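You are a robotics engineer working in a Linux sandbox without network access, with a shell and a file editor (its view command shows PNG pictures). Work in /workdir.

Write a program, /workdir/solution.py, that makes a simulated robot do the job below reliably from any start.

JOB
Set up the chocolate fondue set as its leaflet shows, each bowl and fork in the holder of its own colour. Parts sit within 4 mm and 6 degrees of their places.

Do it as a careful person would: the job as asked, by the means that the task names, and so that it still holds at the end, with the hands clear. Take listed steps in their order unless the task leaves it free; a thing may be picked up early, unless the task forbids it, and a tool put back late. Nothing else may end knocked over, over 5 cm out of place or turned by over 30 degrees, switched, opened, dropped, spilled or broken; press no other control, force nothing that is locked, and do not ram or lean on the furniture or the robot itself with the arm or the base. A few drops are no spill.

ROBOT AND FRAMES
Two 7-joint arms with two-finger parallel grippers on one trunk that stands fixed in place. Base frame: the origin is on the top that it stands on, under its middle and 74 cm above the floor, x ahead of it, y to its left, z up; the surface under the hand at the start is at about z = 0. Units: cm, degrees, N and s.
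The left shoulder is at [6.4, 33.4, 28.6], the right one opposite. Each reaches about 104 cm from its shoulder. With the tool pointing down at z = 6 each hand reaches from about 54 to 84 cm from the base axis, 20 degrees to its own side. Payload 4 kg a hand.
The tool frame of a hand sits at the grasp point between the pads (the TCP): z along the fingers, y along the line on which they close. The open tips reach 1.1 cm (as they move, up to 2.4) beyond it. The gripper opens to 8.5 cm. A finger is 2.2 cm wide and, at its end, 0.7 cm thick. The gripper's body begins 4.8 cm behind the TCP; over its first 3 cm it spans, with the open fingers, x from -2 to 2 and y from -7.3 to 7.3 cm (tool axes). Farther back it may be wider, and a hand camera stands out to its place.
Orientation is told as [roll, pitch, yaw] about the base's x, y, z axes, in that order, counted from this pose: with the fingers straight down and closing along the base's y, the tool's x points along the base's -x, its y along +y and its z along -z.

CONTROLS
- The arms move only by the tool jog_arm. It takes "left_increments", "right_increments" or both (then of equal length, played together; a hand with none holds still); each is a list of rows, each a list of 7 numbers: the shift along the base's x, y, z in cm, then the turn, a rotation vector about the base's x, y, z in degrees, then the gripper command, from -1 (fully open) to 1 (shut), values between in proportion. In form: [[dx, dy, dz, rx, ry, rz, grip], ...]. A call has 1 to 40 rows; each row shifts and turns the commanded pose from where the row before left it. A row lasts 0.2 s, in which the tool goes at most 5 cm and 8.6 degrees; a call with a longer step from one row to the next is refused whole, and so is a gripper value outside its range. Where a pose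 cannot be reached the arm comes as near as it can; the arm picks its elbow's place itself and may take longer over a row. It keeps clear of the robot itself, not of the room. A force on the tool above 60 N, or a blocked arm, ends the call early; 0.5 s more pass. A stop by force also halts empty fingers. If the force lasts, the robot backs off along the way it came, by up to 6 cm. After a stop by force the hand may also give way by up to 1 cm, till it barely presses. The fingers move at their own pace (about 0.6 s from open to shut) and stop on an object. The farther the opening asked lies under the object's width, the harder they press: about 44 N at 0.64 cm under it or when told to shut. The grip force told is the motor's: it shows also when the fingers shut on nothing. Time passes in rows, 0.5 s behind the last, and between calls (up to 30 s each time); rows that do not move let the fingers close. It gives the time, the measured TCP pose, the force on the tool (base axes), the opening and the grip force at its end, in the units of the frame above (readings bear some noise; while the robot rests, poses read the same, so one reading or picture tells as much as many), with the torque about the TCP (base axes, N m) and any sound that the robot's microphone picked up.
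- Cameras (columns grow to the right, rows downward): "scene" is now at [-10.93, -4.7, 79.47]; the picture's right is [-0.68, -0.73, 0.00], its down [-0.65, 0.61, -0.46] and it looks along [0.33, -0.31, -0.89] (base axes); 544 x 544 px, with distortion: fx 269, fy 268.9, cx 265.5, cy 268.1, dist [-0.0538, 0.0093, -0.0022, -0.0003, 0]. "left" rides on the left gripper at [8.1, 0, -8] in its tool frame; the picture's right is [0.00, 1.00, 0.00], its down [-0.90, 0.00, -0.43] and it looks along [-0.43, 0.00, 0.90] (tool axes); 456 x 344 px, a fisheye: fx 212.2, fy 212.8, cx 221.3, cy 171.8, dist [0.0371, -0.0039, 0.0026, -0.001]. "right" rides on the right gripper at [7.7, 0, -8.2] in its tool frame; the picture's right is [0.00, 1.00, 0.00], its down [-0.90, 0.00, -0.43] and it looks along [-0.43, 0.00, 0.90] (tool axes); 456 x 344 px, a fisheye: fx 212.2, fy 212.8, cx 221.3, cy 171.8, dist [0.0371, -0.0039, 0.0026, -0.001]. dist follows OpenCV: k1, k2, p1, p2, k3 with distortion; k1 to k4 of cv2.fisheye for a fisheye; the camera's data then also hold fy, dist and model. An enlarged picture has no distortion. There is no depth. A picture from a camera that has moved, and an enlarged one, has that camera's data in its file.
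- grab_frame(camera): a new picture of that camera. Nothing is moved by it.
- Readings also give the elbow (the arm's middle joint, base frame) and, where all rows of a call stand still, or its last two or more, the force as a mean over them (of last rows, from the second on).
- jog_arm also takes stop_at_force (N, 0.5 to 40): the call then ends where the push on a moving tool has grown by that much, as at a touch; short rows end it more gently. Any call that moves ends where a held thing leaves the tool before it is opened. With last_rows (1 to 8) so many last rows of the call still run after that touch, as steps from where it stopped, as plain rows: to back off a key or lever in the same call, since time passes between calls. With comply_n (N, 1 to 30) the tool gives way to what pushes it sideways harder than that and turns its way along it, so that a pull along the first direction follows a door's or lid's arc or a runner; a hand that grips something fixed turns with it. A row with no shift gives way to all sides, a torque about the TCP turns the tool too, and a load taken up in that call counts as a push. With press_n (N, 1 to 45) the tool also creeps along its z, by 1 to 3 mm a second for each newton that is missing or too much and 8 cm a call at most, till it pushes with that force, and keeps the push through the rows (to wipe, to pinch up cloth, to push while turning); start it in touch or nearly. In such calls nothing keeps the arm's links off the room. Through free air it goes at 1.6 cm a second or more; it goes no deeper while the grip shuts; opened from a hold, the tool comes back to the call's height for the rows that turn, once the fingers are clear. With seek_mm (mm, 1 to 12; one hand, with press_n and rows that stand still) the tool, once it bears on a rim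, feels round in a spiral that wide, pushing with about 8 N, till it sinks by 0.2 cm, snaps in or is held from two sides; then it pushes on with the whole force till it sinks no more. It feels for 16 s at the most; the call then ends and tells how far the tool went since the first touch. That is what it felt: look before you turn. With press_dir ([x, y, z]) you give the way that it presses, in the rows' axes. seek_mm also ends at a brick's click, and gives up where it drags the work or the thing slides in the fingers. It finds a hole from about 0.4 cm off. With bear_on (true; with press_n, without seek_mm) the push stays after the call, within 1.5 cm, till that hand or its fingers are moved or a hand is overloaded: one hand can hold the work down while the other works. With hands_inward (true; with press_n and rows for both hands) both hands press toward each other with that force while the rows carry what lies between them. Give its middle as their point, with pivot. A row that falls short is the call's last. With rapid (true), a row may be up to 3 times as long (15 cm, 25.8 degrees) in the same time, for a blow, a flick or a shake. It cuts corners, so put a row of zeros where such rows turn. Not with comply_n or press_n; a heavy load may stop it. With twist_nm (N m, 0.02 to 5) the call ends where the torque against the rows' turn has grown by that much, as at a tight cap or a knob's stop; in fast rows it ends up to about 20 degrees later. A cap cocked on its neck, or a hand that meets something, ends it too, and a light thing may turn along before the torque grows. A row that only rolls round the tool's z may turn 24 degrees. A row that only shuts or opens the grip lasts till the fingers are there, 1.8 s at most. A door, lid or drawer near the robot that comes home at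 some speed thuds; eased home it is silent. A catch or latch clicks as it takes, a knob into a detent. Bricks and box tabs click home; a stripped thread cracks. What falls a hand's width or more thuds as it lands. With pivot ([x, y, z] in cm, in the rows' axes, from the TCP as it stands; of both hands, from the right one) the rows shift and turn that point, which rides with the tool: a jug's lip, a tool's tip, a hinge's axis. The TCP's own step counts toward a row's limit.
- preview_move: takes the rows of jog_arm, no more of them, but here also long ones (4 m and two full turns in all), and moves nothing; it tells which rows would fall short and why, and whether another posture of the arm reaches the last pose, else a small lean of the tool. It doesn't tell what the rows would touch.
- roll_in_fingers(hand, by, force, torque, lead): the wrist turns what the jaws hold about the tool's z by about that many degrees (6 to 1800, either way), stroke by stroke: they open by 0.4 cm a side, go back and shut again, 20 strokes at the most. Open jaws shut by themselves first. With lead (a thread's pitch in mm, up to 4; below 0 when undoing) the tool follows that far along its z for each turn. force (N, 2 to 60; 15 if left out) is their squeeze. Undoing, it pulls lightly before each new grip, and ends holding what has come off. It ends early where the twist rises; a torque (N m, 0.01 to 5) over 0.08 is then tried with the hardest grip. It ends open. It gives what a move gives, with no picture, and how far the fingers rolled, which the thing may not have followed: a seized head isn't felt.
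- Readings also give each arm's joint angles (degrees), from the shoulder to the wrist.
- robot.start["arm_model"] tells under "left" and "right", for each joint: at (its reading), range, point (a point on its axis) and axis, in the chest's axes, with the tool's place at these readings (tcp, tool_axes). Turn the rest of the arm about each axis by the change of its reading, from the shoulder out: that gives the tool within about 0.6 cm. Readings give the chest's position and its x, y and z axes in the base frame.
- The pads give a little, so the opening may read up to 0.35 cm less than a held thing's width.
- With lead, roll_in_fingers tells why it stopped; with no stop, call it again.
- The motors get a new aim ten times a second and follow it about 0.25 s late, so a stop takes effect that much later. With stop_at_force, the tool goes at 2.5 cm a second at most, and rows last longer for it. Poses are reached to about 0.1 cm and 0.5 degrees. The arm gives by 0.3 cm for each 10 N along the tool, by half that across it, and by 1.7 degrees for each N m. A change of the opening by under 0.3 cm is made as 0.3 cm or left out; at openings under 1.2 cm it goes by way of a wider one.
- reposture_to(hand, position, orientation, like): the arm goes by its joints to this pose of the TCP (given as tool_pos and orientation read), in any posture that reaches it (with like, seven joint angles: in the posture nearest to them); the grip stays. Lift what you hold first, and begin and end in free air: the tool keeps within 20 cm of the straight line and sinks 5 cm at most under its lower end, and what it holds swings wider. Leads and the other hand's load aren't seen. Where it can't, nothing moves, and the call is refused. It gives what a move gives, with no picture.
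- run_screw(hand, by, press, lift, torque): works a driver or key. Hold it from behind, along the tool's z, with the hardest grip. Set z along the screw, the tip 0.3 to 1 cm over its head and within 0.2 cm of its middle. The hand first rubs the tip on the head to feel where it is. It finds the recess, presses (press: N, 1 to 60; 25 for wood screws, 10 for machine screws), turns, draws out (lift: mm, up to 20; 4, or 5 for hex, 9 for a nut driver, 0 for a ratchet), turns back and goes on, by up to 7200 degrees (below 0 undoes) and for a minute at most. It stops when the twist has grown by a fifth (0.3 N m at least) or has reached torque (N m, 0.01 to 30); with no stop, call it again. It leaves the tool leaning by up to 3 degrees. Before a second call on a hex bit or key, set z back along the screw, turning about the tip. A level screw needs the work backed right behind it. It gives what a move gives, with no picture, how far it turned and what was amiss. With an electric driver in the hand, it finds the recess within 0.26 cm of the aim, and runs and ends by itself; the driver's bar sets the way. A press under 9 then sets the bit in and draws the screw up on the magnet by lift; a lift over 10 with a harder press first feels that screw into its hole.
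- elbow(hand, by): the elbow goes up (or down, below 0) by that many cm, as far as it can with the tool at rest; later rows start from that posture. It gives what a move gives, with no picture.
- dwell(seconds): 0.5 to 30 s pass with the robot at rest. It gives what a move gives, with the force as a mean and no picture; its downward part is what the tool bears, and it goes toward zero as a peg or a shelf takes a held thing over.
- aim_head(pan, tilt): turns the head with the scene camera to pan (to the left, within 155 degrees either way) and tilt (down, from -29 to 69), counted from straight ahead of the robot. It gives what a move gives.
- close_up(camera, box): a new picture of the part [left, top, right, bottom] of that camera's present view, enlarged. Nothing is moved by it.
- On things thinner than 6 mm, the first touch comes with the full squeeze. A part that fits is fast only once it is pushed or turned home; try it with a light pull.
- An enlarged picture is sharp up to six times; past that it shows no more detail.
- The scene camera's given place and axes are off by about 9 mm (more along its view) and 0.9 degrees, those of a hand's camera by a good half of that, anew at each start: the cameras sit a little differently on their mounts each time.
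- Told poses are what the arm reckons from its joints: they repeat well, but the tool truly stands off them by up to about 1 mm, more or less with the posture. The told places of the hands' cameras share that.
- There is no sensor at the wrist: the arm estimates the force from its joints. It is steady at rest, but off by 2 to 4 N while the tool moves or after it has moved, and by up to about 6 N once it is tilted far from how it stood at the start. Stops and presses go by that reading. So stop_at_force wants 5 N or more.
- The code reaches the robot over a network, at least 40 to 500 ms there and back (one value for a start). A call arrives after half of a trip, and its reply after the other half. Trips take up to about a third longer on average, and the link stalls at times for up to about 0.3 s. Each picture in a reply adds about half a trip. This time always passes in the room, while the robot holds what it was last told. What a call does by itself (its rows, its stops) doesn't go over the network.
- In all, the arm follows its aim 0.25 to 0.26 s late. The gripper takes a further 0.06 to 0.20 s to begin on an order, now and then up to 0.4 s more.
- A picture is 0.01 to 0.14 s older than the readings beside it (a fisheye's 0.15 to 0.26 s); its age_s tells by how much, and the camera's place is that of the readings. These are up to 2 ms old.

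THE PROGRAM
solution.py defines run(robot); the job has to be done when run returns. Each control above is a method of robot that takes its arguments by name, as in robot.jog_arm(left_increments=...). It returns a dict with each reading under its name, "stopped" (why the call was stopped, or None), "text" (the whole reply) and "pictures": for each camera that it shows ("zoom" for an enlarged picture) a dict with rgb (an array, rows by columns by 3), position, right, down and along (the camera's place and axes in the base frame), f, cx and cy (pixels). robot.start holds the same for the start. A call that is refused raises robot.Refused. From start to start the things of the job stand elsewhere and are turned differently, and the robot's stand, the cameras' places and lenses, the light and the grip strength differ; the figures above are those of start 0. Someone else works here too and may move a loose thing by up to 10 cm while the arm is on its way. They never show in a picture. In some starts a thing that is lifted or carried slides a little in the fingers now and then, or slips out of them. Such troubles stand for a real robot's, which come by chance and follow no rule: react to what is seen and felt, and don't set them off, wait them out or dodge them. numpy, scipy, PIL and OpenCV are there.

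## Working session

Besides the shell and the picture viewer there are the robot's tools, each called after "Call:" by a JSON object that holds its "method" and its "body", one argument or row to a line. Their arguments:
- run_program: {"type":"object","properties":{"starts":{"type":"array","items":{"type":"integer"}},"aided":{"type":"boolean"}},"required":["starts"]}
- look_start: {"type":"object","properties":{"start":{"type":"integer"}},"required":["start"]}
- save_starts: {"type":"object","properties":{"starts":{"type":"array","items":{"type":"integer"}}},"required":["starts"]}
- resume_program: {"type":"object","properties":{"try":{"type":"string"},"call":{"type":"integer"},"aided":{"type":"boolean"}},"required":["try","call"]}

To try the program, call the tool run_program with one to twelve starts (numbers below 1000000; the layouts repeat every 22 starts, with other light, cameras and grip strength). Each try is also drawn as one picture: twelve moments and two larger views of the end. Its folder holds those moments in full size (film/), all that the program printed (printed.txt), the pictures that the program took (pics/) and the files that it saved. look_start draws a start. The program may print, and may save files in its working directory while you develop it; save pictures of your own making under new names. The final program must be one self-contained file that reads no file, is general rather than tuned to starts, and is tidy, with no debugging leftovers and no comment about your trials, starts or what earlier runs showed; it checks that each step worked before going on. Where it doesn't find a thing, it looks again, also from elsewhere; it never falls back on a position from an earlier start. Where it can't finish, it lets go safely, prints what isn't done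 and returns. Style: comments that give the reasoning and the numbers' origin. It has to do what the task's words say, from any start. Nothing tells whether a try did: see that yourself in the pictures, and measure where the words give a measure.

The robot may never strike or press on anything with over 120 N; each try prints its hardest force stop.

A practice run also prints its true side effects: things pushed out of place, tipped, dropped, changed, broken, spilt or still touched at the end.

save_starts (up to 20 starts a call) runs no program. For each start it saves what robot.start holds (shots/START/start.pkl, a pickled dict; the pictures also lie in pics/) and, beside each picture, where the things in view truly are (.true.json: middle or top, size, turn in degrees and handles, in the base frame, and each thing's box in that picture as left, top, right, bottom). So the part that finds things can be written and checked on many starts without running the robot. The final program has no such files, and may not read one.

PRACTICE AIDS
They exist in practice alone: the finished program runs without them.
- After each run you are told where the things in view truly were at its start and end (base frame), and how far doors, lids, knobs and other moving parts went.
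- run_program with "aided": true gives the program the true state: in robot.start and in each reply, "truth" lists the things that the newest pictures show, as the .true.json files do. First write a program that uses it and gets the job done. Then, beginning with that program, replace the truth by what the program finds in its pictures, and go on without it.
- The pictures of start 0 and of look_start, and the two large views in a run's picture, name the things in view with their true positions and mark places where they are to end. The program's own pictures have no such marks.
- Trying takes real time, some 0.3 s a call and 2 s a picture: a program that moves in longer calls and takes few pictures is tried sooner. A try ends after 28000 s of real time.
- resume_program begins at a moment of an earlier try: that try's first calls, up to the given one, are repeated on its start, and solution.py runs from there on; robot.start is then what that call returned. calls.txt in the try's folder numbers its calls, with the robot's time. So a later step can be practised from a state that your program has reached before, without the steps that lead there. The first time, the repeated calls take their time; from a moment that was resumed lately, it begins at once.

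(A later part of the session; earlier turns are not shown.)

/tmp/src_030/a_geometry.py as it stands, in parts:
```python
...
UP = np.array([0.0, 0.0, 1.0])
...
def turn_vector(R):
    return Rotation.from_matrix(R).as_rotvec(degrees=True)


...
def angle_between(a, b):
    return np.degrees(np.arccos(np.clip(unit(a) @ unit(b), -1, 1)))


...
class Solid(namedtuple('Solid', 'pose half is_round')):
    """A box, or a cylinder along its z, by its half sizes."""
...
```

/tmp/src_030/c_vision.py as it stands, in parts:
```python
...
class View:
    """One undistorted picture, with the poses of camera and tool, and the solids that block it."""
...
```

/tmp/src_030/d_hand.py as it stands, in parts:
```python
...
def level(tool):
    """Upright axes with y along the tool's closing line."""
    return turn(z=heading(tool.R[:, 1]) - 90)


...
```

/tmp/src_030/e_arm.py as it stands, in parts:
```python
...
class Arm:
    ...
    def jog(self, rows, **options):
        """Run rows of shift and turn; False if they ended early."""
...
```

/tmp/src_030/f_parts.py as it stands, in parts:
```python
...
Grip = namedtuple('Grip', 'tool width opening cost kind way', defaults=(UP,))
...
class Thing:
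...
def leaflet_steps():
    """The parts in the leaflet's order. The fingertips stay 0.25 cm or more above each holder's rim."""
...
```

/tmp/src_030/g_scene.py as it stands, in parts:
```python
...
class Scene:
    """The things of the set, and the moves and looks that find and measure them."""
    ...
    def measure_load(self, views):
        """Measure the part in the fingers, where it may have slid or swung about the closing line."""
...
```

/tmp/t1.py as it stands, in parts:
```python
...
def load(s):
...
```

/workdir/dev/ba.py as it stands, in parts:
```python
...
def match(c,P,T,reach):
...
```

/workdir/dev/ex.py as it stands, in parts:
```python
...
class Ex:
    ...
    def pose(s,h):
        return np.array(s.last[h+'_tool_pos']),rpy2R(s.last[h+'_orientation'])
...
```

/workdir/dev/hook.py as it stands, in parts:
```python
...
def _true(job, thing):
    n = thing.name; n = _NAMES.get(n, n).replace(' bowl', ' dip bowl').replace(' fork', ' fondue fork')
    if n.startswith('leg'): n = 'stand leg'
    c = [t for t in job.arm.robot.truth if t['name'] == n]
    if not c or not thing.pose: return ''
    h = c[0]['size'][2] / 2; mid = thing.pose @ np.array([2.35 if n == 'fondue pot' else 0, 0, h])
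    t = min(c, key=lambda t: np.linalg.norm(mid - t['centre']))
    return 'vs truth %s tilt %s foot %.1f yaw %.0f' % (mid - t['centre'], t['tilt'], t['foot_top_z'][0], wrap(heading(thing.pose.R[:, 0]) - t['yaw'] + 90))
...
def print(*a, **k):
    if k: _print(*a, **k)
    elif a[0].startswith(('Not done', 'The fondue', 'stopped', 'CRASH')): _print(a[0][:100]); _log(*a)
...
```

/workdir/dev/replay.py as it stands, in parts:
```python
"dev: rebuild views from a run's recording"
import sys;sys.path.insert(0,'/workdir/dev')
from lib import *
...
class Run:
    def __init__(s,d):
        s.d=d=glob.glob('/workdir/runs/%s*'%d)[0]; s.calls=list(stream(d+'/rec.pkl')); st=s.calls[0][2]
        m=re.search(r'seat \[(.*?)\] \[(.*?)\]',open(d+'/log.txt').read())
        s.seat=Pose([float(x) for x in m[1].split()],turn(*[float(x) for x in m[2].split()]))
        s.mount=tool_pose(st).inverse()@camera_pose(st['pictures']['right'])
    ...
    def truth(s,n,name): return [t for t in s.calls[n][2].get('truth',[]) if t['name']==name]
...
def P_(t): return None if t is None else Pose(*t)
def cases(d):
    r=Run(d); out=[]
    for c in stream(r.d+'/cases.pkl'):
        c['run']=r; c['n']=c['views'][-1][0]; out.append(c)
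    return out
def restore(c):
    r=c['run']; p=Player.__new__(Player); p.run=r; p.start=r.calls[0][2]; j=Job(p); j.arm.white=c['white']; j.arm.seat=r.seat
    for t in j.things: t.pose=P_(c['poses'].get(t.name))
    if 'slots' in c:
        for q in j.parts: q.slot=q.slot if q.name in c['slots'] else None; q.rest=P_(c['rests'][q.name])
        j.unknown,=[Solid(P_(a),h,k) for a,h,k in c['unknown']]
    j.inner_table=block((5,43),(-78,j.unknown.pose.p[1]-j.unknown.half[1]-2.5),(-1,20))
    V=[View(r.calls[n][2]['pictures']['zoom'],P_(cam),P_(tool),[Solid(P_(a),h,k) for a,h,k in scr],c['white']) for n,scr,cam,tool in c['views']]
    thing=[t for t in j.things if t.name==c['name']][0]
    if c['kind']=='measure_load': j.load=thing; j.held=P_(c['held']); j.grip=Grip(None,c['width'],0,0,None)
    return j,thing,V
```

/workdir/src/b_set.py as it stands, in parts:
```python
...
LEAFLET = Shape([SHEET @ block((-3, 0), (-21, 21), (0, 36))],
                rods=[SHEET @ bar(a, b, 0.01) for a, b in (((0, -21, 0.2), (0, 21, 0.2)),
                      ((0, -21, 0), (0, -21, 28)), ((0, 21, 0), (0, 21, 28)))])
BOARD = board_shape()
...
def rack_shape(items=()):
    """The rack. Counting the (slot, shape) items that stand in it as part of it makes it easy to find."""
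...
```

View /tmp/a.png

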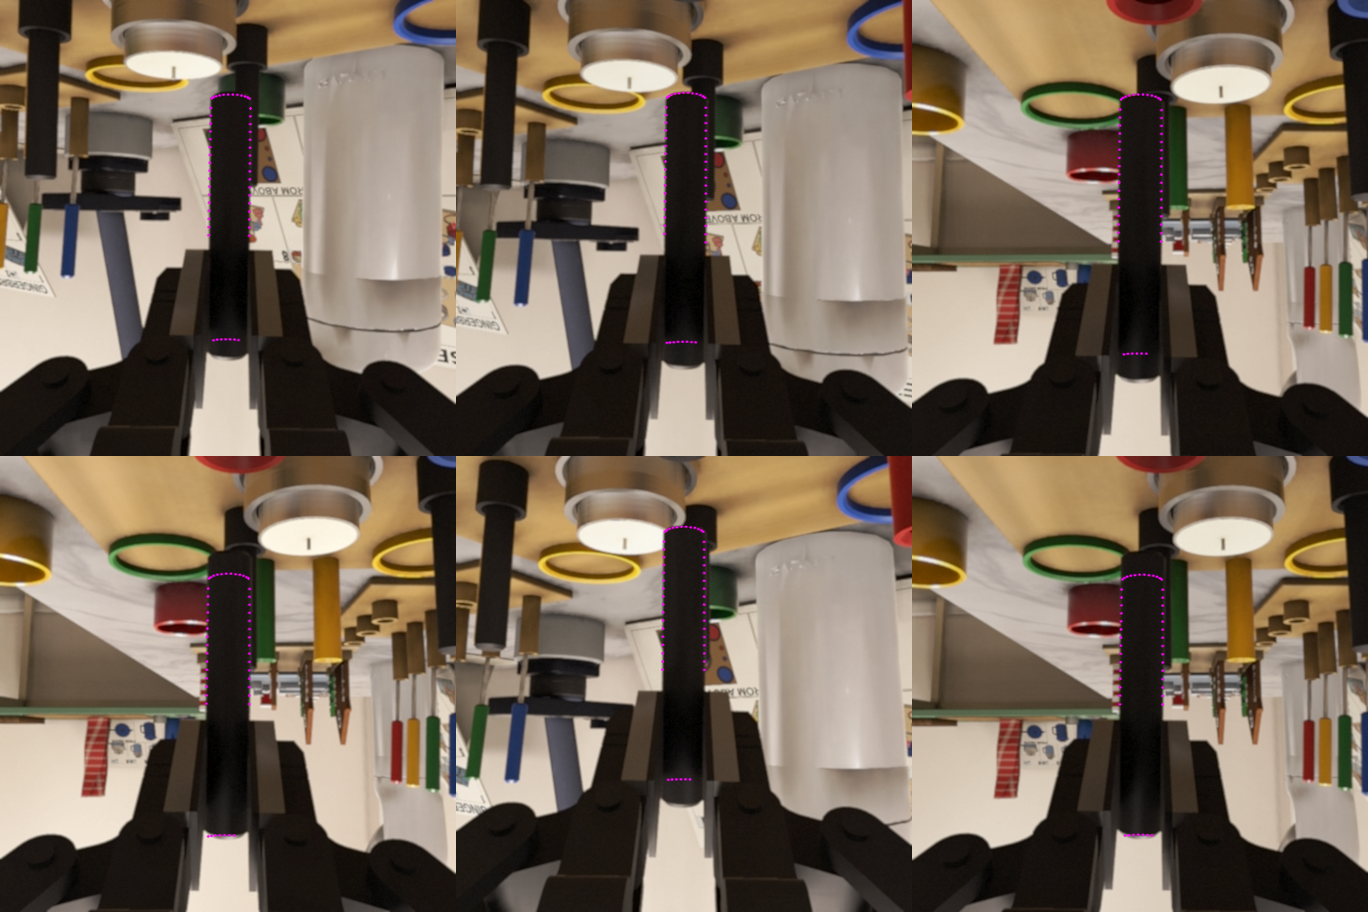

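```bash
cd /workdir; cat > dev/show.sh <<'E'
#!/bin/sh
awk -v a=$2 -v b=$3 '{ if (match($0,/#[0-9]+/)) n=substr($0,RSTART+1,RLENGTH-1)+0; if (n>=a && n<=b) print }' /workdir/runs/$1/log.txt | grep -v 'route top' | grep -vE '^ +#[0-9]+ jog.*\] +$' | grep -v 'measure board' | sed -e 's/  */ /g' -e 's/q \[.*\]//' -e 's/stopped in row \([0-9]*\) (right hand): the force.*/STOP \1/' -e 's/ cpu .*//' -e 's/ yaw .*//' | cut -c1-${4:-190}
E
chmod +x dev/show.sh; dev/show.sh 030_start38 160 240; echo; dev/show.sh 030_start24 205 250
```

```text
 cands 0.23 [ 40.65 -55.66 0.44] tilt 89.8; 0.23 [ 40.65 -55.65 0.44] tilt 89.7; 0.23 [ 40.64 -55.65 0.43] tilt 89.6; 0.23 [ 40.65 -55.65 0.44] tilt 89.8;
 measure leg 1 0.84 [ 40.65 -55.66 0.44] tilt 89.8 vs truth [ 0.08 0.15 -0.15] tilt 90 foot -0.2
 measure leg 1 0.79 [ 40.66 -55.69 0.6 ] tilt 90.0 vs truth [ 0.09 0.12 -0. ] tilt 90 foot -0.2
 REFIND leg 1 True #164 [ 40.66 -55.69 0.6 ] tilt 90.0 [([39.9, -59.5, 0.6], 90), ([19.4, -14.5, 4.6], 0), ([20.2, -9.6, 4.6], 0)]
== leg 1 #164 [ 40.66 -55.69 0.6 ] tilt 90.0 cost 12.6 polar [ 44.3 -40.79 2.87 120.46] lean 18 slant 72 w 1.2 way [0. 0. 1.]
== leg 1 #164 [ 39.32 -63.07 0.6 ] tilt 90.0 cost 9.0 polar [ 41.83 -34.43 2.88 -65.9 ] lean 27 slant 63 w 1.2 way [0. 0. 1.]
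 measure leg 1 0.79 [ 39.27 -63.21 0.6 ] tilt 90.0 vs truth [ 0.05 -0.02 -0. ] tilt 90 foot -0.2
 measure leg 1 0.79 [ 39.28 -63.22 0.6 ] tilt 90.0 vs truth [ 0.05 -0.03 -0. ] tilt 90 foot -0.2
 measure leg 1 0.79 [ 39.26 -63.29 0.6 ] tilt 90.0 vs truth [ 0.03 -0.1 -0. ] tilt 90 foot -0.2
 load 0.92 held [ 4.81 -0.08 5.02] [ 0.37 -4.76 -0.3 ] slid [-0.12 -0.08 0.23] vs truth [ 0.16 -0.07 -0.26] tilt 1 foot 6.9
 load 0.78 held [ 4.81 -0.05 5.06] [ 0.29 -4.91 -0.29] slid [-0.11 -0.05 0.27] vs truth [ 0.03 -0.07 -0.22] tilt 5 foot 6.8
 hover errors [0.21 5.13 0.27 0. ]
 #186 jog 13 rows t=437 [ 28.2 -37.36 9.73] F [2.9, -0.4, 0.8] w 1.16  STOP 8
 load 0.83 held [ 4.63 -0.08 5.59] [ 0.36 -8.45 -0.35] slid [-0.29 -0.08 0.81] vs truth [-0.04 0.15 -0.39] tilt 4 foot 6.9
 load 0.87 held [ 4.62 -0.07 5.6 ] [ 0.32 -8.64 -0.24] slid [-0.3 -0.07 0.82] vs truth [-0. 0.2 -0.43] tilt 8 foot 7.0
 hover errors [0.12 5.22 0.14 0. ]
 #197 jog 13 rows t=449 [ 28.33 -37.56 10.04] F [2.5, -0.1, 2.2] w 1.16  STOP 8
 load 0.85 held [ 4.49 -0.05 6.1 ] [ 0.21 -10.72 -0.09] slid [-0.43 -0.05 1.31] vs truth [-0.04 0.51 -0.54] tilt 7 foot 7.1
 hover errors [0.38 5.1 2.38 0. ]
 #204 jog 13 rows t=458 [ 28.37 -37.44 10.07] F [3.5, 0.0, 2.6] w 1.16  STOP 9
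 load 0.85 held [ 4.52 -0.04 6.04] [ 0.15 -10.24 0.03] slid [-0.4 -0.04 1.26] vs truth [-0.09 0.5 -0.63] tilt 11 foot 7.3
 hover errors [0.14 5.24 0.58 0. ]
 measure leg 1 0.61 [ 28.31 -34.64 1.54] tilt 1.4 vs truth [-0.83 3.65 1.98] tilt 71 foot 1.5
 SEAT leg 1 False [1.09 0.03 1.61 0. ]
 !! Setback in put : it does not sit right
 cands 0.47 [ 27.77 -34.93 0.63] tilt 72.7; 0.43 [ 29.88 -41.98 1.79] tilt 92.8; 0.41 [ 27.84 -34.75 1.24] tilt 80.1; 0.41 [ 27.84 -34.75 1.24] tilt 80.1;
 cands 0.10 [ 29.85 -41.62 2.19] tilt 72.6; 0.10 [ 28.46 -34.58 2.61] tilt 87.2; 0.10 [ 29.84 -41.62 2.2 ] tilt 73.0; 0.10 [ 28.45 -34.65 4.48] tilt 108.7;
 measure leg 1 0.31 [ 28.01 -35.64 1.51] tilt 0.2 vs truth [-1.09 2.54 1.96] tilt 71 foot 1.5
 measure leg 1 0.28 [ 18.57 -19.39 0.8 ] tilt 0.0 vs truth [-0.83 -4.89 -0.05] tilt 0 foot 0.8
 REFIND leg 1 False #234 None [([29.1, -38.2, 3.3], 71), ([19.4, -14.5, 4.6], 0), ([20.2, -9.6, 4.6], 0)]

 cands 0.26 [ 30.81 -29.4 0.75] tilt 88.7; 0.26 [ 30.82 -29.41 0.75] tilt 88.8; 0.26 [ 30.87 -29.45 0.85] tilt 89.7; 0.26 [ 30.82 -29.4 0.78] tilt 89.1;
 measure leg 3 0.77 [ 30.83 -29.41 0.79] tilt 89.0 vs truth [0.09 0.06 0.25] tilt 90 foot -0.1
 measure leg 3 0.51 [ 30.81 -29.37 0.6 ] tilt 90.0 vs truth [ 0.06 0.1 -0. ] tilt 90 foot -0.1
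 REFIND leg 3 True #210 [ 30.81 -29.37 0.6 ] tilt 90.0 [([31.3, -47.1, 5.4], 0), ([23.4, -51.5, 5.4], 0), ([33.2, -32.3, 0.6], 90)]
== leg 3 #210 [ 30.81 -29.37 0.6 ] tilt 90.0 cost 46.3 polar [ 29.28 -2.95 2.83 -46.14] lean 36 slant 54 w 1.2 way [0. 0. 1.]
== leg 3 #210 [ 35.72 -35.04 0.6 ] tilt 90.0 cost 54.9 polar [ 28.82 -1.98 2.65 -47.11] lean 0 slant 90 w 1.2 way [0. 0. 1.]
 measure leg 3 0.96 [ 30.86 -29.43 0.6 ] tilt 90.0 vs truth [ 0.12 0.04 -0. ] tilt 90 foot -0.1
 measure leg 3 0.99 [ 30.85 -29.38 0.6 ] tilt 90.0 vs truth [ 0.12 0.09 -0. ] tilt 90 foot -0.1
 measure leg 3 0.97 [ 30.86 -29.41 0.6 ] tilt 90.0 vs truth [0.12 0.06 0. ] tilt 90 foot -0.1
 !! Setback in hover : it cannot be set in as it is held
 ASIDE -90 10.0 [ 37.52 -71.1 0.9 ] tilt 90.0
 #222 jog 18 rows t=445 [ 31.17 -73.32 2.62] F [0.1, 1.2, 1.3] w 1.15  STOP 18
 #223 jog 4 rows t=446 [ 31.16 -73.33 2.62] F [0.0, 1.4, 0.5] w 1.15  STOP 3
 cands 0.53 [ 37.51 -70.92 0.06] tilt 82.6; 0.53 [ 37.49 -70.92 0.03] tilt 81.8; 0.53 [ 30.52 -73.57 0.37] tilt 87.2; 0.53 [ 37.48 -70.93 0.04] tilt 82.0;
 cands 0.27 [ 30.38 -73.63 0.44] tilt 91.3; 0.27 [ 30.38 -73.63 0.45] tilt 91.2; 0.27 [ 30.37 -73.63 0.45] tilt 91.3; 0.27 [ 30.38 -73.63 0.44] tilt 91.1;
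 measure leg 3 0.83 [ 30.37 -73.63 0.45] tilt 91.4 vs truth [-0.12 -0.01 -0.24] tilt 90 foot -0.2
 measure leg 3 0.61 [ 30.41 -73.65 0.6 ] tilt 90.0 vs truth [-0.08 -0.03 -0. ] tilt 90 foot -0.2
 REFIND leg 3 True #243 [ 30.41 -73.65 0.6 ] tilt 90.0 [([31.3, -47.1, 5.4], 0), ([23.4, -51.5, 5.4], 0), ([34.0, -72.3, 0.6], 90)]
== leg 3 #243 [ 30.41 -73.65 0.6 ] tilt 90.0 cost 9.4 polar [ 49.11 -51.24 2.83 -108.28] lean 36 slant 54 w 1.2 way [0. 0. 1.]
== leg 3 #243 [ 37.43 -71.02 0.6 ] tilt 90.0 cost 7.6 polar [ 47.62 -57.87 2.88 78.35] lean 27 slant 63 w 1.2 way [0. 0. 1.]
 measure leg 3 0.75 [ 37.52 -70.94 0.6 ] tilt 90.0 vs truth [ 0.01 0.05 -0. ] tilt 90 foot -0.2
 measure leg 3 0.79 [ 37.57 -70.9 0.6 ] tilt 90.0 vs truth [ 0.05 0.09 -0. ] tilt 90 foot -0.2
 measure leg 3 0.79 [ 37.58 -70.91 0.6 ] tilt 90.0 vs truth [ 0.06 0.08 -0. ] tilt 90 foot -0.2
```

```bash
cd /workdir; for r in "24 895 930" "24 1115 1146" "24 1215 1250" "27 1080 1112" "27 1285 1318" "33 845 880"; do set -- $r; echo "--- $r"; dev/show.sh 030_start$1 $2 $3 160 | grep -vE 'cands|ASIDE'; done
```

```text
--- 24 895 930
 measure blue fork 0.86 [ 16.1 -34.54 1.37] tilt 93.0 
 measure blue fork 0.73 [ 16.18 -34.52 1.36] tilt 92.9 
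 !! Setback in hover : it cannot be set in as it is held
 #904 jog 19 rows t=1802 [ 25.15 -82.35 2.54] F [-0.6, -2.3, -0.2] w 1.15  STOP 17
 #905 jog 5 rows t=1804 [ 25.2 -82.36 2.55] F [-0.4, -2.3, -0.6] w 1.15  STOP 3
 measure blue fork 0.46 [ 12.73 -86.95 0.69] tilt 90.2 
 measure blue fork 0.46 [ 12.72 -86.93 0.6 ] tilt 90.0 
 REFIND blue fork True #926 [ 12.72 -86.93 0.6 ] tilt 90.0 []
== blue fork #926 [ 12.72 -86.93 0.6 ] tilt 90.0 cost 7.3 polar [ 53.03 -67.03 2.83 -92.82] lean 36 slant 54 w 1.2 way [0. 0. 1.]
 measure blue fork 0.52 [ 12.69 -86.71 0.6 ] tilt 90.0 
--- 24 1115 1146
 !! Setback in hover : it cannot be set in as it is held
 #1122 jog 18 rows t=2272 [ 27.1 -81.79 2.58] F [-0.3, -0.5, -0.3] w 1.15  STOP 17
 #1123 jog 4 rows t=2274 [ 27.11 -81.78 2.58] F [0.0, -0.3, -0.4] w 1.15  STOP 3
 measure red fork 0.58 [ 12.7 -86.83 0.44] tilt 89.6 vs truth [ 0.01 0.03 -0.1 ] tilt 90 foot -0.2
 measure red fork 0.46 [ 12.72 -86.85 0.6 ] tilt 90.0 vs truth [ 0.03 0.02 -0. ] tilt 90 foot -0.2
 REFIND red fork True #1143 [ 12.72 -86.85 0.6 ] tilt 90.0 [([20.0, -84.3, 0.6], 90)]
== red fork #1143 [ 12.72 -86.85 0.6 ] tilt 90.0 cost 7.3 polar [ 53.16 -67.01 2.83 -93.64] lean 36 slant 54 w 1.2 way [0. 0. 1.]
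 measure red fork 0.54 [ 12.67 -86.65 0.6 ] tilt 90.0 vs truth [-0.03 0.27 -0. ] tilt 90 foot -0.2
--- 24 1215 1250
 REFIND red fork True #1215 [ 32.56 -57.92 2.87] tilt 98.5 [([33.3, -65.5, 1.7], 98)]
 SEAT red fork False [ 2.98 1.36 98.53 0. ]
== red fork #1215 [ 32.56 -57.92 2.87] tilt 98.5 cost 46.6 polar [ 45.52 -52.48 3.04 -31.56] lean 36 slant 62 w 1.2 way [0. 0. 1.]
 measure red fork 0.66 [ 32.4 -57.9 3.03] tilt 99.7 vs truth [0.01 0.01 0.03] tilt 98 foot -0.3
 measure red fork 0.85 [ 32.45 -57.93 2.85] tilt 98.5 vs truth [ 0.04 -0.05 -0. ] tilt 98 foot -0.3
 measure red fork 0.73 [ 32.41 -57.94 2.83] tilt 98.5 vs truth [ 0.02 -0.05 -0.01] tilt 98 foot -0.3
 !! Setback in hover : it cannot be set in as it is held
 #1227 jog 20 rows t=2487 [ 23.09 -83.24 2.67] F [-1.4, 0.5, 1.3] w 1.2  STOP 17
 #1228 jog 6 rows t=2488 [ 23.08 -83.25 2.67] F [-1.7, -0.4, 1.0] w 1.2  STOP 3
 measure red fork 0.58 [ 12.52 -86.88 0.51] tilt 89.5 vs truth [ 0.04 0.05 -0.02] tilt 90 foot -0.2
 measure red fork 0.46 [ 12.53 -86.89 0.6 ] tilt 90.0 vs truth [ 0.05 0.05 -0. ] tilt 90 foot -0.2
 REFIND red fork True #1248 [ 12.53 -86.89 0.6 ] tilt 90.0 [([19.8, -84.4, 0.6], 90)]
== red fork #1248 [ 12.53 -86.89 0.6 ] tilt 90.0 cost 7.3 polar [ 53.19 -67.22 2.83 -93.69] lean 36 slant 54 w 1.2 way [0. 0. 1.]
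 measure red fork 0.56 [ 12.5 -86.69 0.6 ] tilt 90.0 vs truth [ 0.01 0.29 -0. ] tilt 90 foot -0.2
--- 27 1080 1112
 REFIND yellow fork True #1081 [31.84 4.31 -1.15] tilt 84.7 [([37.9, -0.4, 0.6], 90)]
== yellow fork #1081 no grip [31.84 4.31 -1.15] tilt 84.7
== yellow fork #1081 no grip [29.49 6.18 -1.15] tilt 84.7
== yellow fork #1081 no grip [27.14 8.04 -1.15] tilt 84.7
 DRAG 103.0 (np.float64(1.2), -0.8, -0.42, 0, np.int64(0), 0) [-2.35 1.86 -0. ]
 measure yellow fork 0.69 [31.95 4.24 -1.16] tilt 85.0 vs truth [ 0.14 -0.1 -1.09] tilt 90 foot -0.2
 #1087 jog 16 rows t=2539 [40.82 -2.68 3.16] F [2.5, -0.4, 3.1] w 0.96  STOP 16
 #1088 jog 3 rows t=2540 [40.85 -2.71 3.25] F [2.0, -0.6, 3.3] w 0.85  STOP 3
 DROP
 #1089 jog 8 rows t=2543 [38.77 -0.98 3.47] F [0.6, 0.6, -0.5] w 0.81  stopped in row 8 (right hand): the held thing left the tool; the comma
 !! Setback in take : there is no room to take it
 measure yellow fork 0.59 [30.03 6.01 0.82] tilt 91.9 vs truth [ 0. -0. -0.04] tilt 90 foot -0.2
 measure yellow fork 0.36 [30.03 6.01 0.6 ] tilt 90.0 vs truth [-0. 0. -0.] tilt 90 foot -0.2
 REFIND yellow fork True #1109 [30.03 6.01 0.82] tilt 91.9 [([36.1, 1.2, 0.6], 90)]
== yellow fork #1109 [30.03 6.01 0.82] tilt 91.9 cost 13.1 polar [45.71 46.18 2.79 95.41] lean 27 slant 65 w 1.2 way [0. 0. 1.]
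 measure yellow fork 0.50 [30.05 5.96 0.76] tilt 91.6 vs truth [ 0.04 -0.02 -0.05] tilt 90 foot -0.2
--- 27 1285 1318
 #1285 jog 15 rows t=2960 [ 17.67 -15.12 2.67] F [2.8, 0.8, 0.9] w 1.48  STOP 15
 measure green fork 0.56 [ 11.46 -14.52 0.74] tilt 92.3 vs truth [-0.03 -0.06 -0.18] tilt 90 foot -0.2
 measure green fork 0.47 [ 11.49 -14.54 0.68] tilt 91.9 vs truth [-0. -0.07 -0.18] tilt 90 foot -0.2
 !! Setback in hover : it cannot be set in as it is held
 #1294 jog 17 rows t=2981 [39.81 -3.3 2.71] F [2.6, 0.7, 2.2] w 0.36  STOP 16
 #1295 jog 3 rows t=2982 [39.79 -3.28 2.7 ] F [3.3, 0.3, 1.8] w 0.36  STOP 3
 measure green fork 0.61 [38.86 2.79 0.72] tilt 91.3 vs truth [ 0.08 0.04 -0.06] tilt 90 foot -0.2
 measure green fork 0.54 [38.86 2.78 0.6 ] tilt 90.0 vs truth [ 0.1 0.03 -0. ] tilt 90 foot -0.2
 REFIND green fork True #1315 [38.86 2.78 0.6 ] tilt 90.0 [([40.0, -4.9, 0.6], 90)]
== green fork #1315 [38.86 2.78 0.6 ] tilt 90.0 cost 8.0 polar [41.23 31.45 2.87 67.78] lean 18 slant 72 w 1.2 way [0. 0. 1.]
 measure green fork 0.58 [38.83 2.86 0.6 ] tilt 90.0 vs truth [ 0.09 0.11 -0. ] tilt 90 foot -0.2
--- 33 845 880
 #846 jog 15 rows t=1759 [ 31.65 -13.93 2.5 ] F [-1.4, 0.4, 0.9] w 2.36  STOP 15
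 measure yellow fork 0.91 [20.96 -9.79 0.54] tilt 90.2 vs truth [ 0.08 -0.02 -0.09] tilt 90 foot -0.2
 measure yellow fork 0.92 [20.96 -9.77 0.54] tilt 90.2 vs truth [ 0.07 -0. -0.1 ] tilt 90 foot -0.2
 !! Setback in hover : it cannot be set in as it is held
 #856 jog 17 rows t=1787 [ 28.49 -74.1 2.58] F [-2.1, -1.5, 1.9] w 1.16  STOP 17
 #857 jog 3 rows t=1788 [ 28.49 -74.1 2.57] F [-1.4, -1.4, 1.8] w 1.16  STOP 3
 measure yellow fork 0.61 [ 39.39 -70.22 0.64] tilt 90.8 vs truth [ 0.1 -0.03 -0.07] tilt 90 foot -0.2
 measure yellow fork 0.56 [ 39.42 -70.2 0.6 ] tilt 90.0 vs truth [ 0.13 -0.03 -0. ] tilt 90 foot -0.2
 REFIND yellow fork True #877 [ 39.42 -70.2 0.6 ] tilt 90.0 [([32.0, -72.8, 0.6], 90)]
== yellow fork #877 [ 39.42 -70.2 0.6 ] tilt 90.0 cost 7.6 polar [ 46.5 -65.32 2.83 85.14] lean 36 slant 54 w 1.2 way [0. 0. 1.]
 measure yellow fork 0.67 [ 39.39 -70.2 0.6 ] tilt 90.0 vs truth [ 0.1 -0.03 -0. ] tilt 90 foot -0.2
```

```bash
cd /workdir; for r in "24 250 285" "24 931 975" "24 1147 1195" "27 1113 1150" "27 1319 1360" "33 881 925"; do set -- $r; echo "--- $r"; dev/show.sh 030_start$1 $2 $3 170 | grep -vE 'cands|ASIDE' | awk '{print} /does not sit|PUT/{exit}'; done
```

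```text
--- 24 250 285
 load 0.82 held [ 5.1 -0.12 5.55] [ 0.51 -2.3 -0.25] slid [ 0.2 -0.12 0.79] vs truth [-0.36 -0.14 -0.65] tilt 0 foot 7.1
 hover errors [0.31 4.93 2.03 0. ]
 #259 jog 13 rows t=532 [ 33.32 -54.7 9.93] F [-2.2, -1.1, 1.0] w 1.15  STOP 10
 load 0.82 held [ 4.94 -0.1 5.72] [ 0.44 -4.03 0.03] slid [ 0.04 -0.1 0.96] vs truth [-0.46 -0.2 -0.55] tilt 2 foot 7.4
 hover errors [0.12 5.32 1.65 0. ]
 #266 jog 13 rows t=541 [ 33.19 -54.61 9.99] F [-3.7, -1.8, 1.9] w 1.15  STOP 10
 load 0.87 held [ 4.63 -0.09 5.68] [ 0.39 -5. 0.17] slid [-0.26 -0.09 0.92] vs truth [-0.42 -0.27 -0.32] tilt 4 foot 7.4
 hover errors [0.12 5.54 0.83 0. ]
 #273 jog 13 rows t=550 [ 32.98 -54.81 9.97] F [-1.0, -1.6, -0.2] w 1.15  STOP 9
 load 0.89 held [ 4.62 -0.08 5.7 ] [ 0.39 -5.22 0.23] slid [-0.28 -0.08 0.94] vs truth [-0.48 -0.23 -0.36] tilt 6 foot 7.2
 hover errors [0.08 5.31 0.28 0. ]
 #280 jog 13 rows t=559 [ 33.45 -54.62 10.03] F [-2.5, 0.4, 1.0] w 1.15  STOP 8
 load 0.89 held [ 4.62 -0.08 5.71] [ 0.36 -5.25 0.3 ] slid [-0.28 -0.08 0.95] vs truth [-0.49 -0.27 -0.38] tilt 6 foot 7.1
 hover errors [0.04 5.3 0.27 0. ]
--- 24 931 975
 measure blue fork 0.51 [ 12.66 -86.74 0.6 ] tilt 90.0 
 measure blue fork 0.52 [ 12.67 -86.72 0.6 ] tilt 90.0 
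 load 0.82 held [10.17 -0.19 11.88] [ 0.61 -6.2 -0.08] slid [-0.88 -0.19 1.49]
 load 0.79 held [10.75 -0.21 10.93] [ 0.71 -2.26 -0.08] slid [-0.31 -0.21 0.54]
 load 0.79 held [10.23 -0.15 11.81] [ 0.55 -5.69 0.18] slid [-0.82 -0.15 1.42]
 load 0.70 held [10.25 -0.1 11.78] [ 0.51 -5.61 0.55] slid [-0.8 -0.1 1.39]
 hover errors [0.17 9.49 0.25 0. ]
 load 0.64 held [10.23 -0.07 11.8 ] [ 0.43 -5.76 0.64] slid [-0.82 -0.07 1.41]
 #962 jog 1 rows t=1917 [ 28.77 -61.99 16.73] F [-1.1, -0.2, -0.6] w 2.16  heard: thud
 measure blue fork 0.19 [ 26.62 -62.66 1.5 ] tilt 0.1 
 !! Setback in put : it does not sit right
--- 24 1147 1195
 measure red fork 0.50 [ 12.7 -86.69 0.6 ] tilt 90.0 vs truth [-0.01 0.22 -0. ] tilt 90 foot -0.2
 measure red fork 0.49 [ 12.69 -86.69 0.6 ] tilt 90.0 vs truth [-0.02 0.24 -0. ] tilt 90 foot -0.2
 load 0.71 held [10.12 -0.25 11.71] [ 0.75 -5.18 -0.21] slid [-0.78 -0.25 1.29] vs truth [-0.71 -0.24 -0.17] tilt 1 foot 11.1
 load 0.72 held [10.12 -0.26 11.69] [ 0.84 -5.18 -0.13] slid [-0.77 -0.26 1.27] vs truth [-0.71 -0.24 -0.22] tilt 6 foot 11.3
 hover errors [0.08 9.62 0.25 0. ]
 load 0.66 held [10.58 -0.2 10.9 ] [ 0.82 -2.35 0.36] slid [-0.31 -0.2 0.49] vs truth [-0.24 0.01 -0. ] tilt 6 foot 1.5
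 load 0.67 held [10.54 -0.19 10.95] [ 0.79 -2.59 0.36] slid [-0.35 -0.19 0.54] vs truth [-0.23 -0.04 0.01] tilt 3 foot 11.0
 hover errors [0.13 9.57 0.25 0. ]
 #1175 jog 29 rows t=2382 [ 32.16 -62.09 22.63] F [-0.4, -1.9, -1.2] w 1.15  STOP 7
 load 0.67 held [10.6 -0.15 10.88] [ 0.69 -2.25 0.51] slid [-0.3 -0.15 0.46] vs truth [-0.27 -0. -0.04] tilt 4 foot 11.0
 hover errors [0.22 9.56 0.63 0. ]
 #1182 jog 29 rows t=2390 [ 32.01 -62.09 22.62] F [-1.4, -1.0, -0.8] w 1.15  STOP 6
 load 0.67 held [10.63 -0.13 10.84] [ 0.66 -2.05 0.58] slid [-0.26 -0.13 0.42] vs truth [-0.23 0.01 -0.06] tilt 4 foot 10.9
 hover errors [0.13 9.4 0.32 0. ]
 #1189 jog 29 rows t=2403 [ 32.53 -61.88 16.64] F [-0.6, -2.7, 2.8] w 1.15  STOP 29
 load 0.57 held [10.76 -0.07 10.66] [ 0.54 -1.22 0.85] slid [-0.13 -0.07 0.24] vs truth [-0.29 -0.09 -0. ] tilt 5 foot 1.6
 measure red fork 0.16 [ 30.41 -62.67 1.5 ] tilt 0.1 vs truth [-2.89 2.84 7.55] tilt 98 foot -0.3
 !! Setback in put : it does not sit right
--- 27 1113 1150
 #1115 jog 15 rows t=2603 [37.63 0. 2.65] F [0.2, 2.2, 1.6] w 2.27  STOP 15
 measure yellow fork 0.56 [30.02 5.99 0.69] tilt 91.6 vs truth [ 0.02 0.01 -0.13] tilt 90 foot -0.2
 measure yellow fork 0.51 [30.05 5.96 0.5 ] tilt 90.7 vs truth [ 0.05 -0.02 -0.2 ] tilt 90 foot -0.2
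 load 0.76 held [7.44 0.01 6.8 ] [-0.23 -2.09 -0.6 ] slid [-0.19 0.01 0.47] vs truth [-0.03 -0.36 0. ] tilt 1 foot 11.0
 hover errors [0.22 9.54 2.18 0. ]
 #1127 jog 29 rows t=2624 [ 23.75 -17.76 17.35] F [1.4, 0.6, -0.7] w 1.16  STOP 7
 load 0.80 held [7.41 0.03 6.84] [-0.28 -2.35 -0.5 ] slid [-0.22 0.03 0.51] vs truth [-0.13 -0.37 0.03] tilt 2 foot 11.0
 hover errors [0.04 9.48 0.33 0. ]
 #1134 jog 29 rows t=2634 [ 24.28 -18.01 17.35] F [2.4, 2.4, 0.2] w 1.16  STOP 6
 load 0.78 held [7.39 0.04 6.85] [-0.31 -2.43 -0.44] slid [-0.24 0.04 0.53] vs truth [-0.16 -0.41 0.02] tilt 3 foot 11.0
 hover errors [0.05 9.47 0.25 0. ]
 #1141 jog 29 rows t=2642 [ 24.04 -18.31 17.33] F [2.1, 2.8, 0.7] w 1.16  STOP 6
 load 0.79 held [7.39 0.04 6.84] [-0.33 -2.32 -0.43] slid [-0.24 0.04 0.52] vs truth [-0.12 -0.41 0.01] tilt 3 foot 10.9
 hover errors [0.04 9.46 0.14 0. ]
 #1149 jog 29 rows t=2657 [ 24.4 -17.74 11.33] F [2.3, 2.0, 2.1] w 1.16  STOP 29
 load 0.74 held [7.39 0.04 6.84] [-0.32 -2.28 -0.44] slid [-0.25 0.04 0.51] vs truth [-0.21 -0.41 -0.07] tilt 4 foot 1.6
--- 27 1319 1360
 #1320 jog 15 rows t=3037 [ 41.09 -11.5 2.63] F [0.0, 0.5, 1.4] w 2.27  STOP 15
 measure green fork 0.68 [38.78 2.89 0.6 ] tilt 90.0 vs truth [ 0.06 0.14 -0. ] tilt 90 foot -0.2
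 measure green fork 0.63 [38.78 2.87 0.6 ] tilt 90.0 vs truth [ 0.06 0.13 -0. ] tilt 90 foot -0.2
 load 0.78 held [12.49 -0.06 8.39] [ 0.03 -6.71 -0.39] slid [-0.71 -0.06 1.88] vs truth [ 0.3 -1.04 -0.09] tilt 1 foot 11.0
 load 0.52 held [12.6 -0.05 8.18] [-0.16 -5.79 -0.58] slid [-0.6 -0.05 1.66] vs truth [-0.79 0.54 -0.19] tilt 7 foot 11.1
 hover errors [0.34 9.59 1.08 0. ]
 load 0.69 held [14.1 -0.05 6.87] [-0.18 1.68 -0.57] slid [ 0.9 -0.05 0.35] vs truth [-0.17 0.04 -1.06] tilt 6 foot 1.6
 load 0.77 held [12.55 -0.06 8.3 ] [-0.11 -6.07 -0.58] slid [-0.66 -0.06 1.79] vs truth [ 0.46 -0.92 -0.07] tilt 2 foot 12.0
 load 0.53 held [12.61 -0.05 8.14] [-0.23 -5.54 -0.7 ] slid [-0.59 -0.05 1.63] vs truth [-0.77 0.53 -0.13] tilt 6 foot 11.1
 hover errors [0.3 9.52 0.67 0. ]
 #1353 jog 29 rows t=3128 [ 28.92 -21.66 16.25] F [0.2, 2.3, 2.1] w 1.16  STOP 29
 load 0.63 held [14.15 -0.03 6.69] [-0.27 2.21 -0.57] slid [ 0.95 -0.03 0.17] vs truth [-0.04 0.05 -1.03] tilt 6 foot 1.6
 load 0.79 held [12.59 -0.06 8.21] [-0.08 -5.6 -0.53] slid [-0.62 -0.06 1.69] vs truth [ 0.43 -0.99 -0.08] tilt 2 foot 12.1
--- 33 881 925
 measure yellow fork 0.61 [ 39.42 -70.18 0.6 ] tilt 90.0 vs truth [ 0.13 -0. -0. ] tilt 90 foot -0.2
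 measure yellow fork 0.63 [ 39.41 -70.19 0.6 ] tilt 90.0 vs truth [ 0.12 -0.01 -0. ] tilt 90 foot -0.2
 load 0.83 held [10.82 -0.22 10.56] [ 0.54 -0.5 -0.63] slid [-0.04 -0.22 0.14] vs truth [ 0.01 0.02 -0.13] tilt 1 foot 10.9
 hover errors [0.22 9.37 0.82 0. ]
 #893 jog 29 rows t=1867 [ 39.74 -34.73 16.51] F [-0.2, 1.9, 1.3] w 1.16  STOP 29
 load 0.81 held [10.19 -0.18 11.55] [ 0.39 -4.8 -0.53] slid [-0.67 -0.18 1.13] vs truth [-0.18 -0.48 -0.28] tilt 1 foot 1.6
 load 0.84 held [10.18 -0.14 11.56] [ 0.3 -4.81 -0.4 ] slid [-0.68 -0.14 1.15] vs truth [-0.16 -0.59 -0.32] tilt 5 foot 11.2
 hover errors [0.11 9.47 0.27 0. ]
 load 0.80 held [10.33 -0.12 11.38] [ 0.27 -3.92 -0.33] slid [-0.53 -0.12 0.97] vs truth [-0.16 -0.55 -0.25] tilt 6 foot 1.5
 measure yellow fork 0.82 [ 39.8 -35.16 1.51] tilt 5.8 vs truth [ 0.1 0.02 -0.07] tilt 6 foot 1.6
 SEAT yellow fork False [ 0.93 -0.01 5.84 0. ]
 !! Setback in put : it does not sit right
```

```bash
cd /workdir; cat > /tmp/mk_ds.py <<'E'
import sys;sys.path.insert(0,'/workdir/dev')
from replay import *
import os
def tname(n):
    n=n.replace(' fork',' fondue fork')
    return 'stand leg' if n.startswith('leg') else n
out=[]
for d in sorted(glob.glob('/workdir/runs/*')):
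    b=os.path.basename(d)
    if b<'015' or not os.path.exists(d+'/cases.pkl') or not os.path.exists(d+'/rec.pkl'): continue
    try: cs=cases(b) if glob.glob('/workdir/runs/%s*'%b)[0]==d else None
    except Exception as e: print(b,e); continue
    if cs is None: print('skip',b); continue
    prev=None;chain=None;cnt=0
    for c in cs:
        if c['name']=='board': continue
        if c['kind']=='measure_load' and (c['name'][:3]=='leg' or 'fork' in c['name']):
            T=c['run'].truth(c['n'],tname(c['name']))
            if prev!=('measure_load',c['name']): chain=[]; out.append(chain)
            r=c['run']; n,scr,cam,tool=c['views'][0]
            held=P_(c['held']); mid=P_(tool)@held@(3.75*UP if c['name'][:3]=='leg' else 7.75*UP)
            T=min(T,key=lambda t:np.linalg.norm(mid-t['centre'])) if T else None
            if T and np.linalg.norm(mid-T['centre'])>3: T=None
            chain.append(dict(run=b,n=n,name=c['name'],pic=r.calls[n][2]['pictures']['zoom'],scr=scr,cam=cam,tool=tool,white=c['white'],held=c['held'],width=c['width'],poses=c['poses'],T=T)); cnt+=1
        prev=(c['kind'],c['name'])
    print(b,cnt,flush=True)
out=[ch for ch in out if any(x['T'] for x in ch)]
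pickle.dump(out,open('/tmp/rods.pkl','wb'))
print(len(out),sum(map(len,out)))
E
python3 /tmp/mk_ds.py 2>&1 | tr '\n' ';'; ls -la /tmp/rods.pkl; python3 -c "
import pickle;D=pickle.load(open('/tmp/rods.pkl','rb'));print(D[-1][0]['T'])"
```

```text
015_start2 7;015_start7 5;017_start10 6;017_start11 9;017_start12 8;017_start7 7;017_start8 7;017_start9 7;018_start12 3;018_start7 3;018_start8 4;019_start12 12;019_start7 14;020_start12 'right';021_start12 'right';022_start7 'right';023_start13 14;023_start14 11;023_start15 12;023_start16 11;023_start17 12;023_start18 14;023_start19 0;023_start23 17;024_start13 23;024_start15 11;024_start16 10;024_start19 11;025_start13 13;025_start15 12;025_start16 11;025_start19 11;026_start24 14;026_start25 15;026_start26 11;026_start27 14;026_start28 14;026_start29 11;026_start30 12;026_start31 13;026_start32 1;026_start33 12;027_start32 'right';028_start34 11;028_start35 11;028_start36 11;028_start37 12;028_start38 11;028_start39 12;028_start40 12;028_start41 12;028_start44 11;028_start45 12;028_start46 11;028_start47 11;030_start24 37;030_start27 31;030_start33 15;030_start38 17;298 540;-rw-r--r-- 1 agent agent 341261389 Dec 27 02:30 /tmp/rods.pkl
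{'name': 'yellow fondue fork', 'centre': [23.4, -28.8, 19.0], 'size': [1.2, 1.2, 15.5], 'yaw': -115.0, 'tilt': 0, 'foot_top_z': [11.2, 26.7]}
```

```bash
cd /workdir; cat > /tmp/ev.py <<'E'
import sys;sys.path.insert(0,'/workdir/dev')
from replay import *
D=pickle.load(open('/tmp/rods.pkl','rb'))
class Dummy: pass
def scene(c):
    s=Scene.__new__(Scene); s.parts=leaflet_steps(); s.board,s.leaflet,s.rack=Thing('board',BOARD),Thing('leaflet',LEAFLET),Thing('rack',rack_shape())
    s.things=[s.board,s.leaflet,s.rack,*s.parts]
    for t in s.things: t.pose=P_(c['poses'].get(t.name))
    s.load=[t for t in s.things if t.name==c['name']][0]; s.grip=Grip(None,c['width'],0,0,None); return s
def view(c): return View(c['pic'],P_(c['cam']),P_(c['tool']),[Solid(P_(a),h,k) for a,h,k in c['scr']],c['white'])
def slant(ch): return angle_between(P_(ch[0]['held']).axis,-UP)
def err(c,held):
    if not c['T']: return np.full(4,np.nan)
    tool=P_(c['tool']); pose=tool@held; mid=pose@((3.75 if c['name'][:3]=='leg' else 7.75)*UP)
    return np.r_[(mid-c['T']['centre'])@level(tool),angle_between(pose.axis,UP)-c['T']['tilt']]
def runchain(ch):
    held=P_(ch[0]['held']); h0=held; out=[]
    for c in ch:
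        s=scene(c); s.held=held; s.taken=h0; sh=s.measure_load([view(c)]); held=s.held
        out.append((sh,err(c,held),turn_vector(held.R@h0.R.T)[1],err(c,h0),held))
    return out
if __name__=='__main__':
    lo,hi=float(sys.argv[1]),float(sys.argv[2]); E={}
    for ch in D:
        if lo<=slant(ch)<hi:
            o=runchain(ch); k=ch[0]['name'][:3]=='leg'
            E.setdefault(k,[]).extend([np.r_[x[1],x[0]] for x in o if x[1][0]==x[1][0]])
            if len(sys.argv)>3 and (np.nanmax([abs(x[1][0]) for x in o])>float(sys.argv[3])): print(ch[0]['run'][:3],ch[0]['run'][9:],ch[0]['n'],ch[0]['name'],'sl%.0f'%slant(ch),'prior',o[0][3][[0,2]],'|',' '.join('%.2f:%+.2f,%+.2f(%+.0f)'%(x[0],x[1][0],x[1][2],x[2]) for x in o[:6]))
    for k,e in E.items():
        e=np.array(e); print('leg ' if k else 'fork',len(e),'mean',e.mean(0),'sd',e.std(0),'max',abs(e).max(0),'minshare %.2f'%e[:,4].min())
E
python3 /tmp/ev.py 40 100 0 & python3 /tmp/ev.py 0 40 0.25 > /tmp/o2.txt; wait; cat /tmp/o2.txt
```

```text
015 2 459 leg 3 sl73 prior [ 0.16 -0.06] | 0.79:+0.16,-0.11(+0)
015 2 942 red fork sl76 prior [-0.27 -0.01] | 0.75:-0.22,-0.01(-0) 0.81:+0.41,-0.06(-3) 0.75:+0.41,-0.08(-3) 0.79:+0.47,-0.08(-4) 0.78:+0.50,-0.06(-4)
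015 7 544 leg 3 sl68 prior [-0.01 -0.28] | 0.85:+0.07,-0.29(-1)
015 7 1267 red fork sl80 prior [ 0.04 -0.06] | 0.75:+0.13,-0.10(-0)
017 11 352 red fork sl82 prior [ 0.13 -0.11] | 0.73:+0.15,-0.11(+0) 0.76:+0.20,-0.04(+0) 0.73:+0.25,-0.07(+0)
019 12 470 red fork sl54 prior [-0.03 -0.01] | 0.87:+0.01,-0.04(-0) 0.78:+0.07,-0.12(-0)
019 12 556 yellow fork sl54 prior [-0.08 -0.05] | 0.84:-0.03,-0.08(-1) 0.76:-0.03,-0.09(+0)
019 7 517 red fork sl55 prior [-0.18 -0.1 ] | 0.79:+0.52,-0.27(-6) 0.86:+0.04,-0.08(-3) 0.84:-0.00,-0.05(-3) 0.83:+0.09,-0.04(-3)
019 7 613 yellow fork sl56 prior [-0.07 -0.06] | 0.78:-0.03,-0.10(-0) 0.71:-0.05,-0.13(+0)
023 23 446 yellow fork sl56 prior [-0.13  0.01] | 0.63:-0.17,-0.02(+0) 0.66:-0.18,-0.10(+0) 0.68:-0.05,-0.07(-0) 0.71:-0.02,-0.11(-0) 0.60:-0.17,-0.06(+0)
024 13 366 leg 2 sl57 prior [-0.33 -0.22] | 0.82:-0.98,+0.02(+5) 0.75:-0.76,-0.11(-1) 0.76:-0.74,-0.14(-5) 0.86:-0.74,-0.05(-5) 0.79:-0.76,-0.09(-5) 0.78:-0.77,-0.10(-6)
025 13 167 leg 2 sl72 prior [-0.22 -0.25] | 0.80:-0.15,-0.26(-1)
025 15 168 leg 2 sl63 prior [-0.05 -0.07] | 0.83:+0.08,-0.39(-2)
025 16 198 leg 2 sl56 prior [-0.79  0.01] | 0.83:-0.64,-0.09(-1)
030 24 256 leg 3 sl63 prior [-0.08 -0.11] | 0.82:+0.38,-0.65(-2) 0.82:+0.49,-0.55(-4) 0.87:+0.50,-0.32(-5) 0.89:+0.52,-0.36(-5) 0.89:+0.55,-0.38(-5) 0.91:+0.52,-0.31(-5)
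030 24 1158 red fork sl54 prior [-0.05  0.  ] | 0.71:+0.75,-0.17(-5) 0.72:+0.75,-0.22(-5) 0.66:+0.21,-0.00(-2) 0.67:+0.23,+0.01(-3) 0.67:+0.25,-0.04(-2) 0.67:+0.20,-0.06(-2)
030 24 1264 red fork sl54 prior [0.04 0.1 ] | 0.75:+0.81,-0.10(-5) 0.77:+0.80,-0.22(-5) 0.77:+0.77,-0.18(-5)
030 24 1452 yellow fork sl54 prior [-0.08  0.04] | 0.63:+0.69,-0.16(-6) 0.76:+0.67,-0.24(-7) 0.63:+0.72,-0.23(-7)
030 27 275 leg 3 sl63 prior [-0.03 -0.2 ] | 0.74:+0.34,-0.31(-4) 0.76:+0.52,-0.43(-8) 0.73:+0.48,-0.51(-7) 0.71:+0.57,+0.18(-9) 0.78:+0.58,-0.51(-8) 0.71:+0.52,+0.12(-9)
030 27 1124 yellow fork sl64 prior [0.13 0.04] | 0.76:+0.35,+0.00(-2) 0.80:+0.39,+0.03(-2) 0.78:+0.43,+0.02(-2) 0.79:+0.42,+0.01(-2) 0.74:+0.46,-0.07(-2)
030 27 1328 green fork sl72 prior [-0.01 -0.13] | 0.78:+1.09,-0.09(-7) 0.52:+0.96,-0.19(-6) 0.69:+0.16,-1.06(+2) 0.77:+1.03,-0.07(-6) 0.53:+0.93,-0.13(-6) 0.63:+0.06,-1.03(+2)
030 27 1458 green fork sl72 prior [-0.1  -0.11] | 0.56:+0.63,-0.10(-3) 0.66:+0.81,-0.09(-4) 0.60:+0.88,-0.10(-5)
030 33 146 leg 1 sl72 prior [-0.04 -0.26] | 0.83:+0.05,-0.27(-2)
030 33 256 leg 3 sl72 prior [-0.23 -0.18] | 0.80:+0.11,-0.24(-2) 0.75:+0.20,-0.27(-3) 0.82:+0.26,-0.31(-2)
030 33 800 red fork sl54 prior [-0.17  0.02] | 0.83:-0.11,-0.04(-0) 0.75:-0.00,-0.06(-1)
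030 33 890 yellow fork sl54 prior [-0.09 -0.08] | 0.83:-0.02,-0.13(-1) 0.81:+0.51,-0.28(-5) 0.84:+0.60,-0.32(-5) 0.80:+0.57,-0.25(-4)
030 38 179 leg 1 sl63 prior [-0.12 -0.24] | 0.92:-0.17,-0.26(-5) 0.78:-0.07,-0.22(-5) 0.83:+0.15,-0.39(-8) 0.87:+0.19,-0.43(-9) 0.85:+0.51,-0.54(-11) 0.85:+0.51,-0.63(-10)
030 38 522 leg 3 sl72 prior [-0.05 -0.11] | 0.83:-0.02,-0.22(-1)
030 38 1042 red fork sl72 prior [-0.12 -0.07] | 0.74:-0.09,-0.10(+0) 0.69:+0.02,-0.20(-0)
030 38 1186 yellow fork sl72 prior [ 0.01 -0.11] | 0.69:-0.00,-0.13(+0) 0.61:-0.00,-0.16(+1)
leg  41 mean [  0.     0.01  -0.26 -21.62   0.81] sd [ 0.51  0.07  0.19 50.45  0.05] max [  0.98   0.16   0.65 178.56   0.92] minshare 0.71
fork 67 mean [ 0.37 -0.01 -0.15 -0.79  0.72] sd [0.39 0.07 0.22 3.1  0.08] max [1.19 0.22 1.19 6.02 0.87] minshare 0.52
026 25 81 leg 1 sl25 prior [ 0.36 -0.15] | 0.92:+0.37,-0.51(+0) 1.00:+0.22,+0.04(+5) 0.96:+0.17,+0.05(+5)
026 25 140 leg 3 sl20 prior [ 0.41 -0.07] | 1.00:+0.27,-0.07(+5) 0.91:+0.25,+0.01(+5)
028 39 78 leg 1 sl25 prior [0.2  0.05] | 1.00:+0.12,+0.05(+4) 0.98:+0.25,+0.02(+4)
030 24 108 leg 1 sl25 prior [ 0.39 -0.09] | 0.96:+0.41,-0.61(-1) 0.94:+0.41,-0.54(-1) 0.94:+0.48,-0.64(-1) 1.00:+0.22,+0.00(+4) 0.98:+0.24,-0.01(+4) 1.00:+0.26,-0.03(+4)
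030 24 161 leg 2 sl24 prior [ 0.5 -0.1] | 0.96:+0.42,-0.61(+1) 0.98:+0.29,-0.06(+6) 1.00:+0.23,-0.02(+7)
030 27 122 leg 1 sl15 prior [ 0.36 -0.16] | 0.95:+0.27,-0.18(+3) 0.93:+0.26,-0.17(+3)
leg  198 mean [ 0.01 -0.01 -0.    0.37  0.98] sd [0.13 0.05 0.12 1.76 0.03] max [0.48 0.13 0.64 4.51 1.  ] minshare 0.85
fork 234 mean [-0.02 -0.02 -0.04  0.17  0.84] sd [0.07 0.05 0.05 0.27 0.06] max [0.15 0.16 0.16 0.87 0.94] minshare 0.60
```

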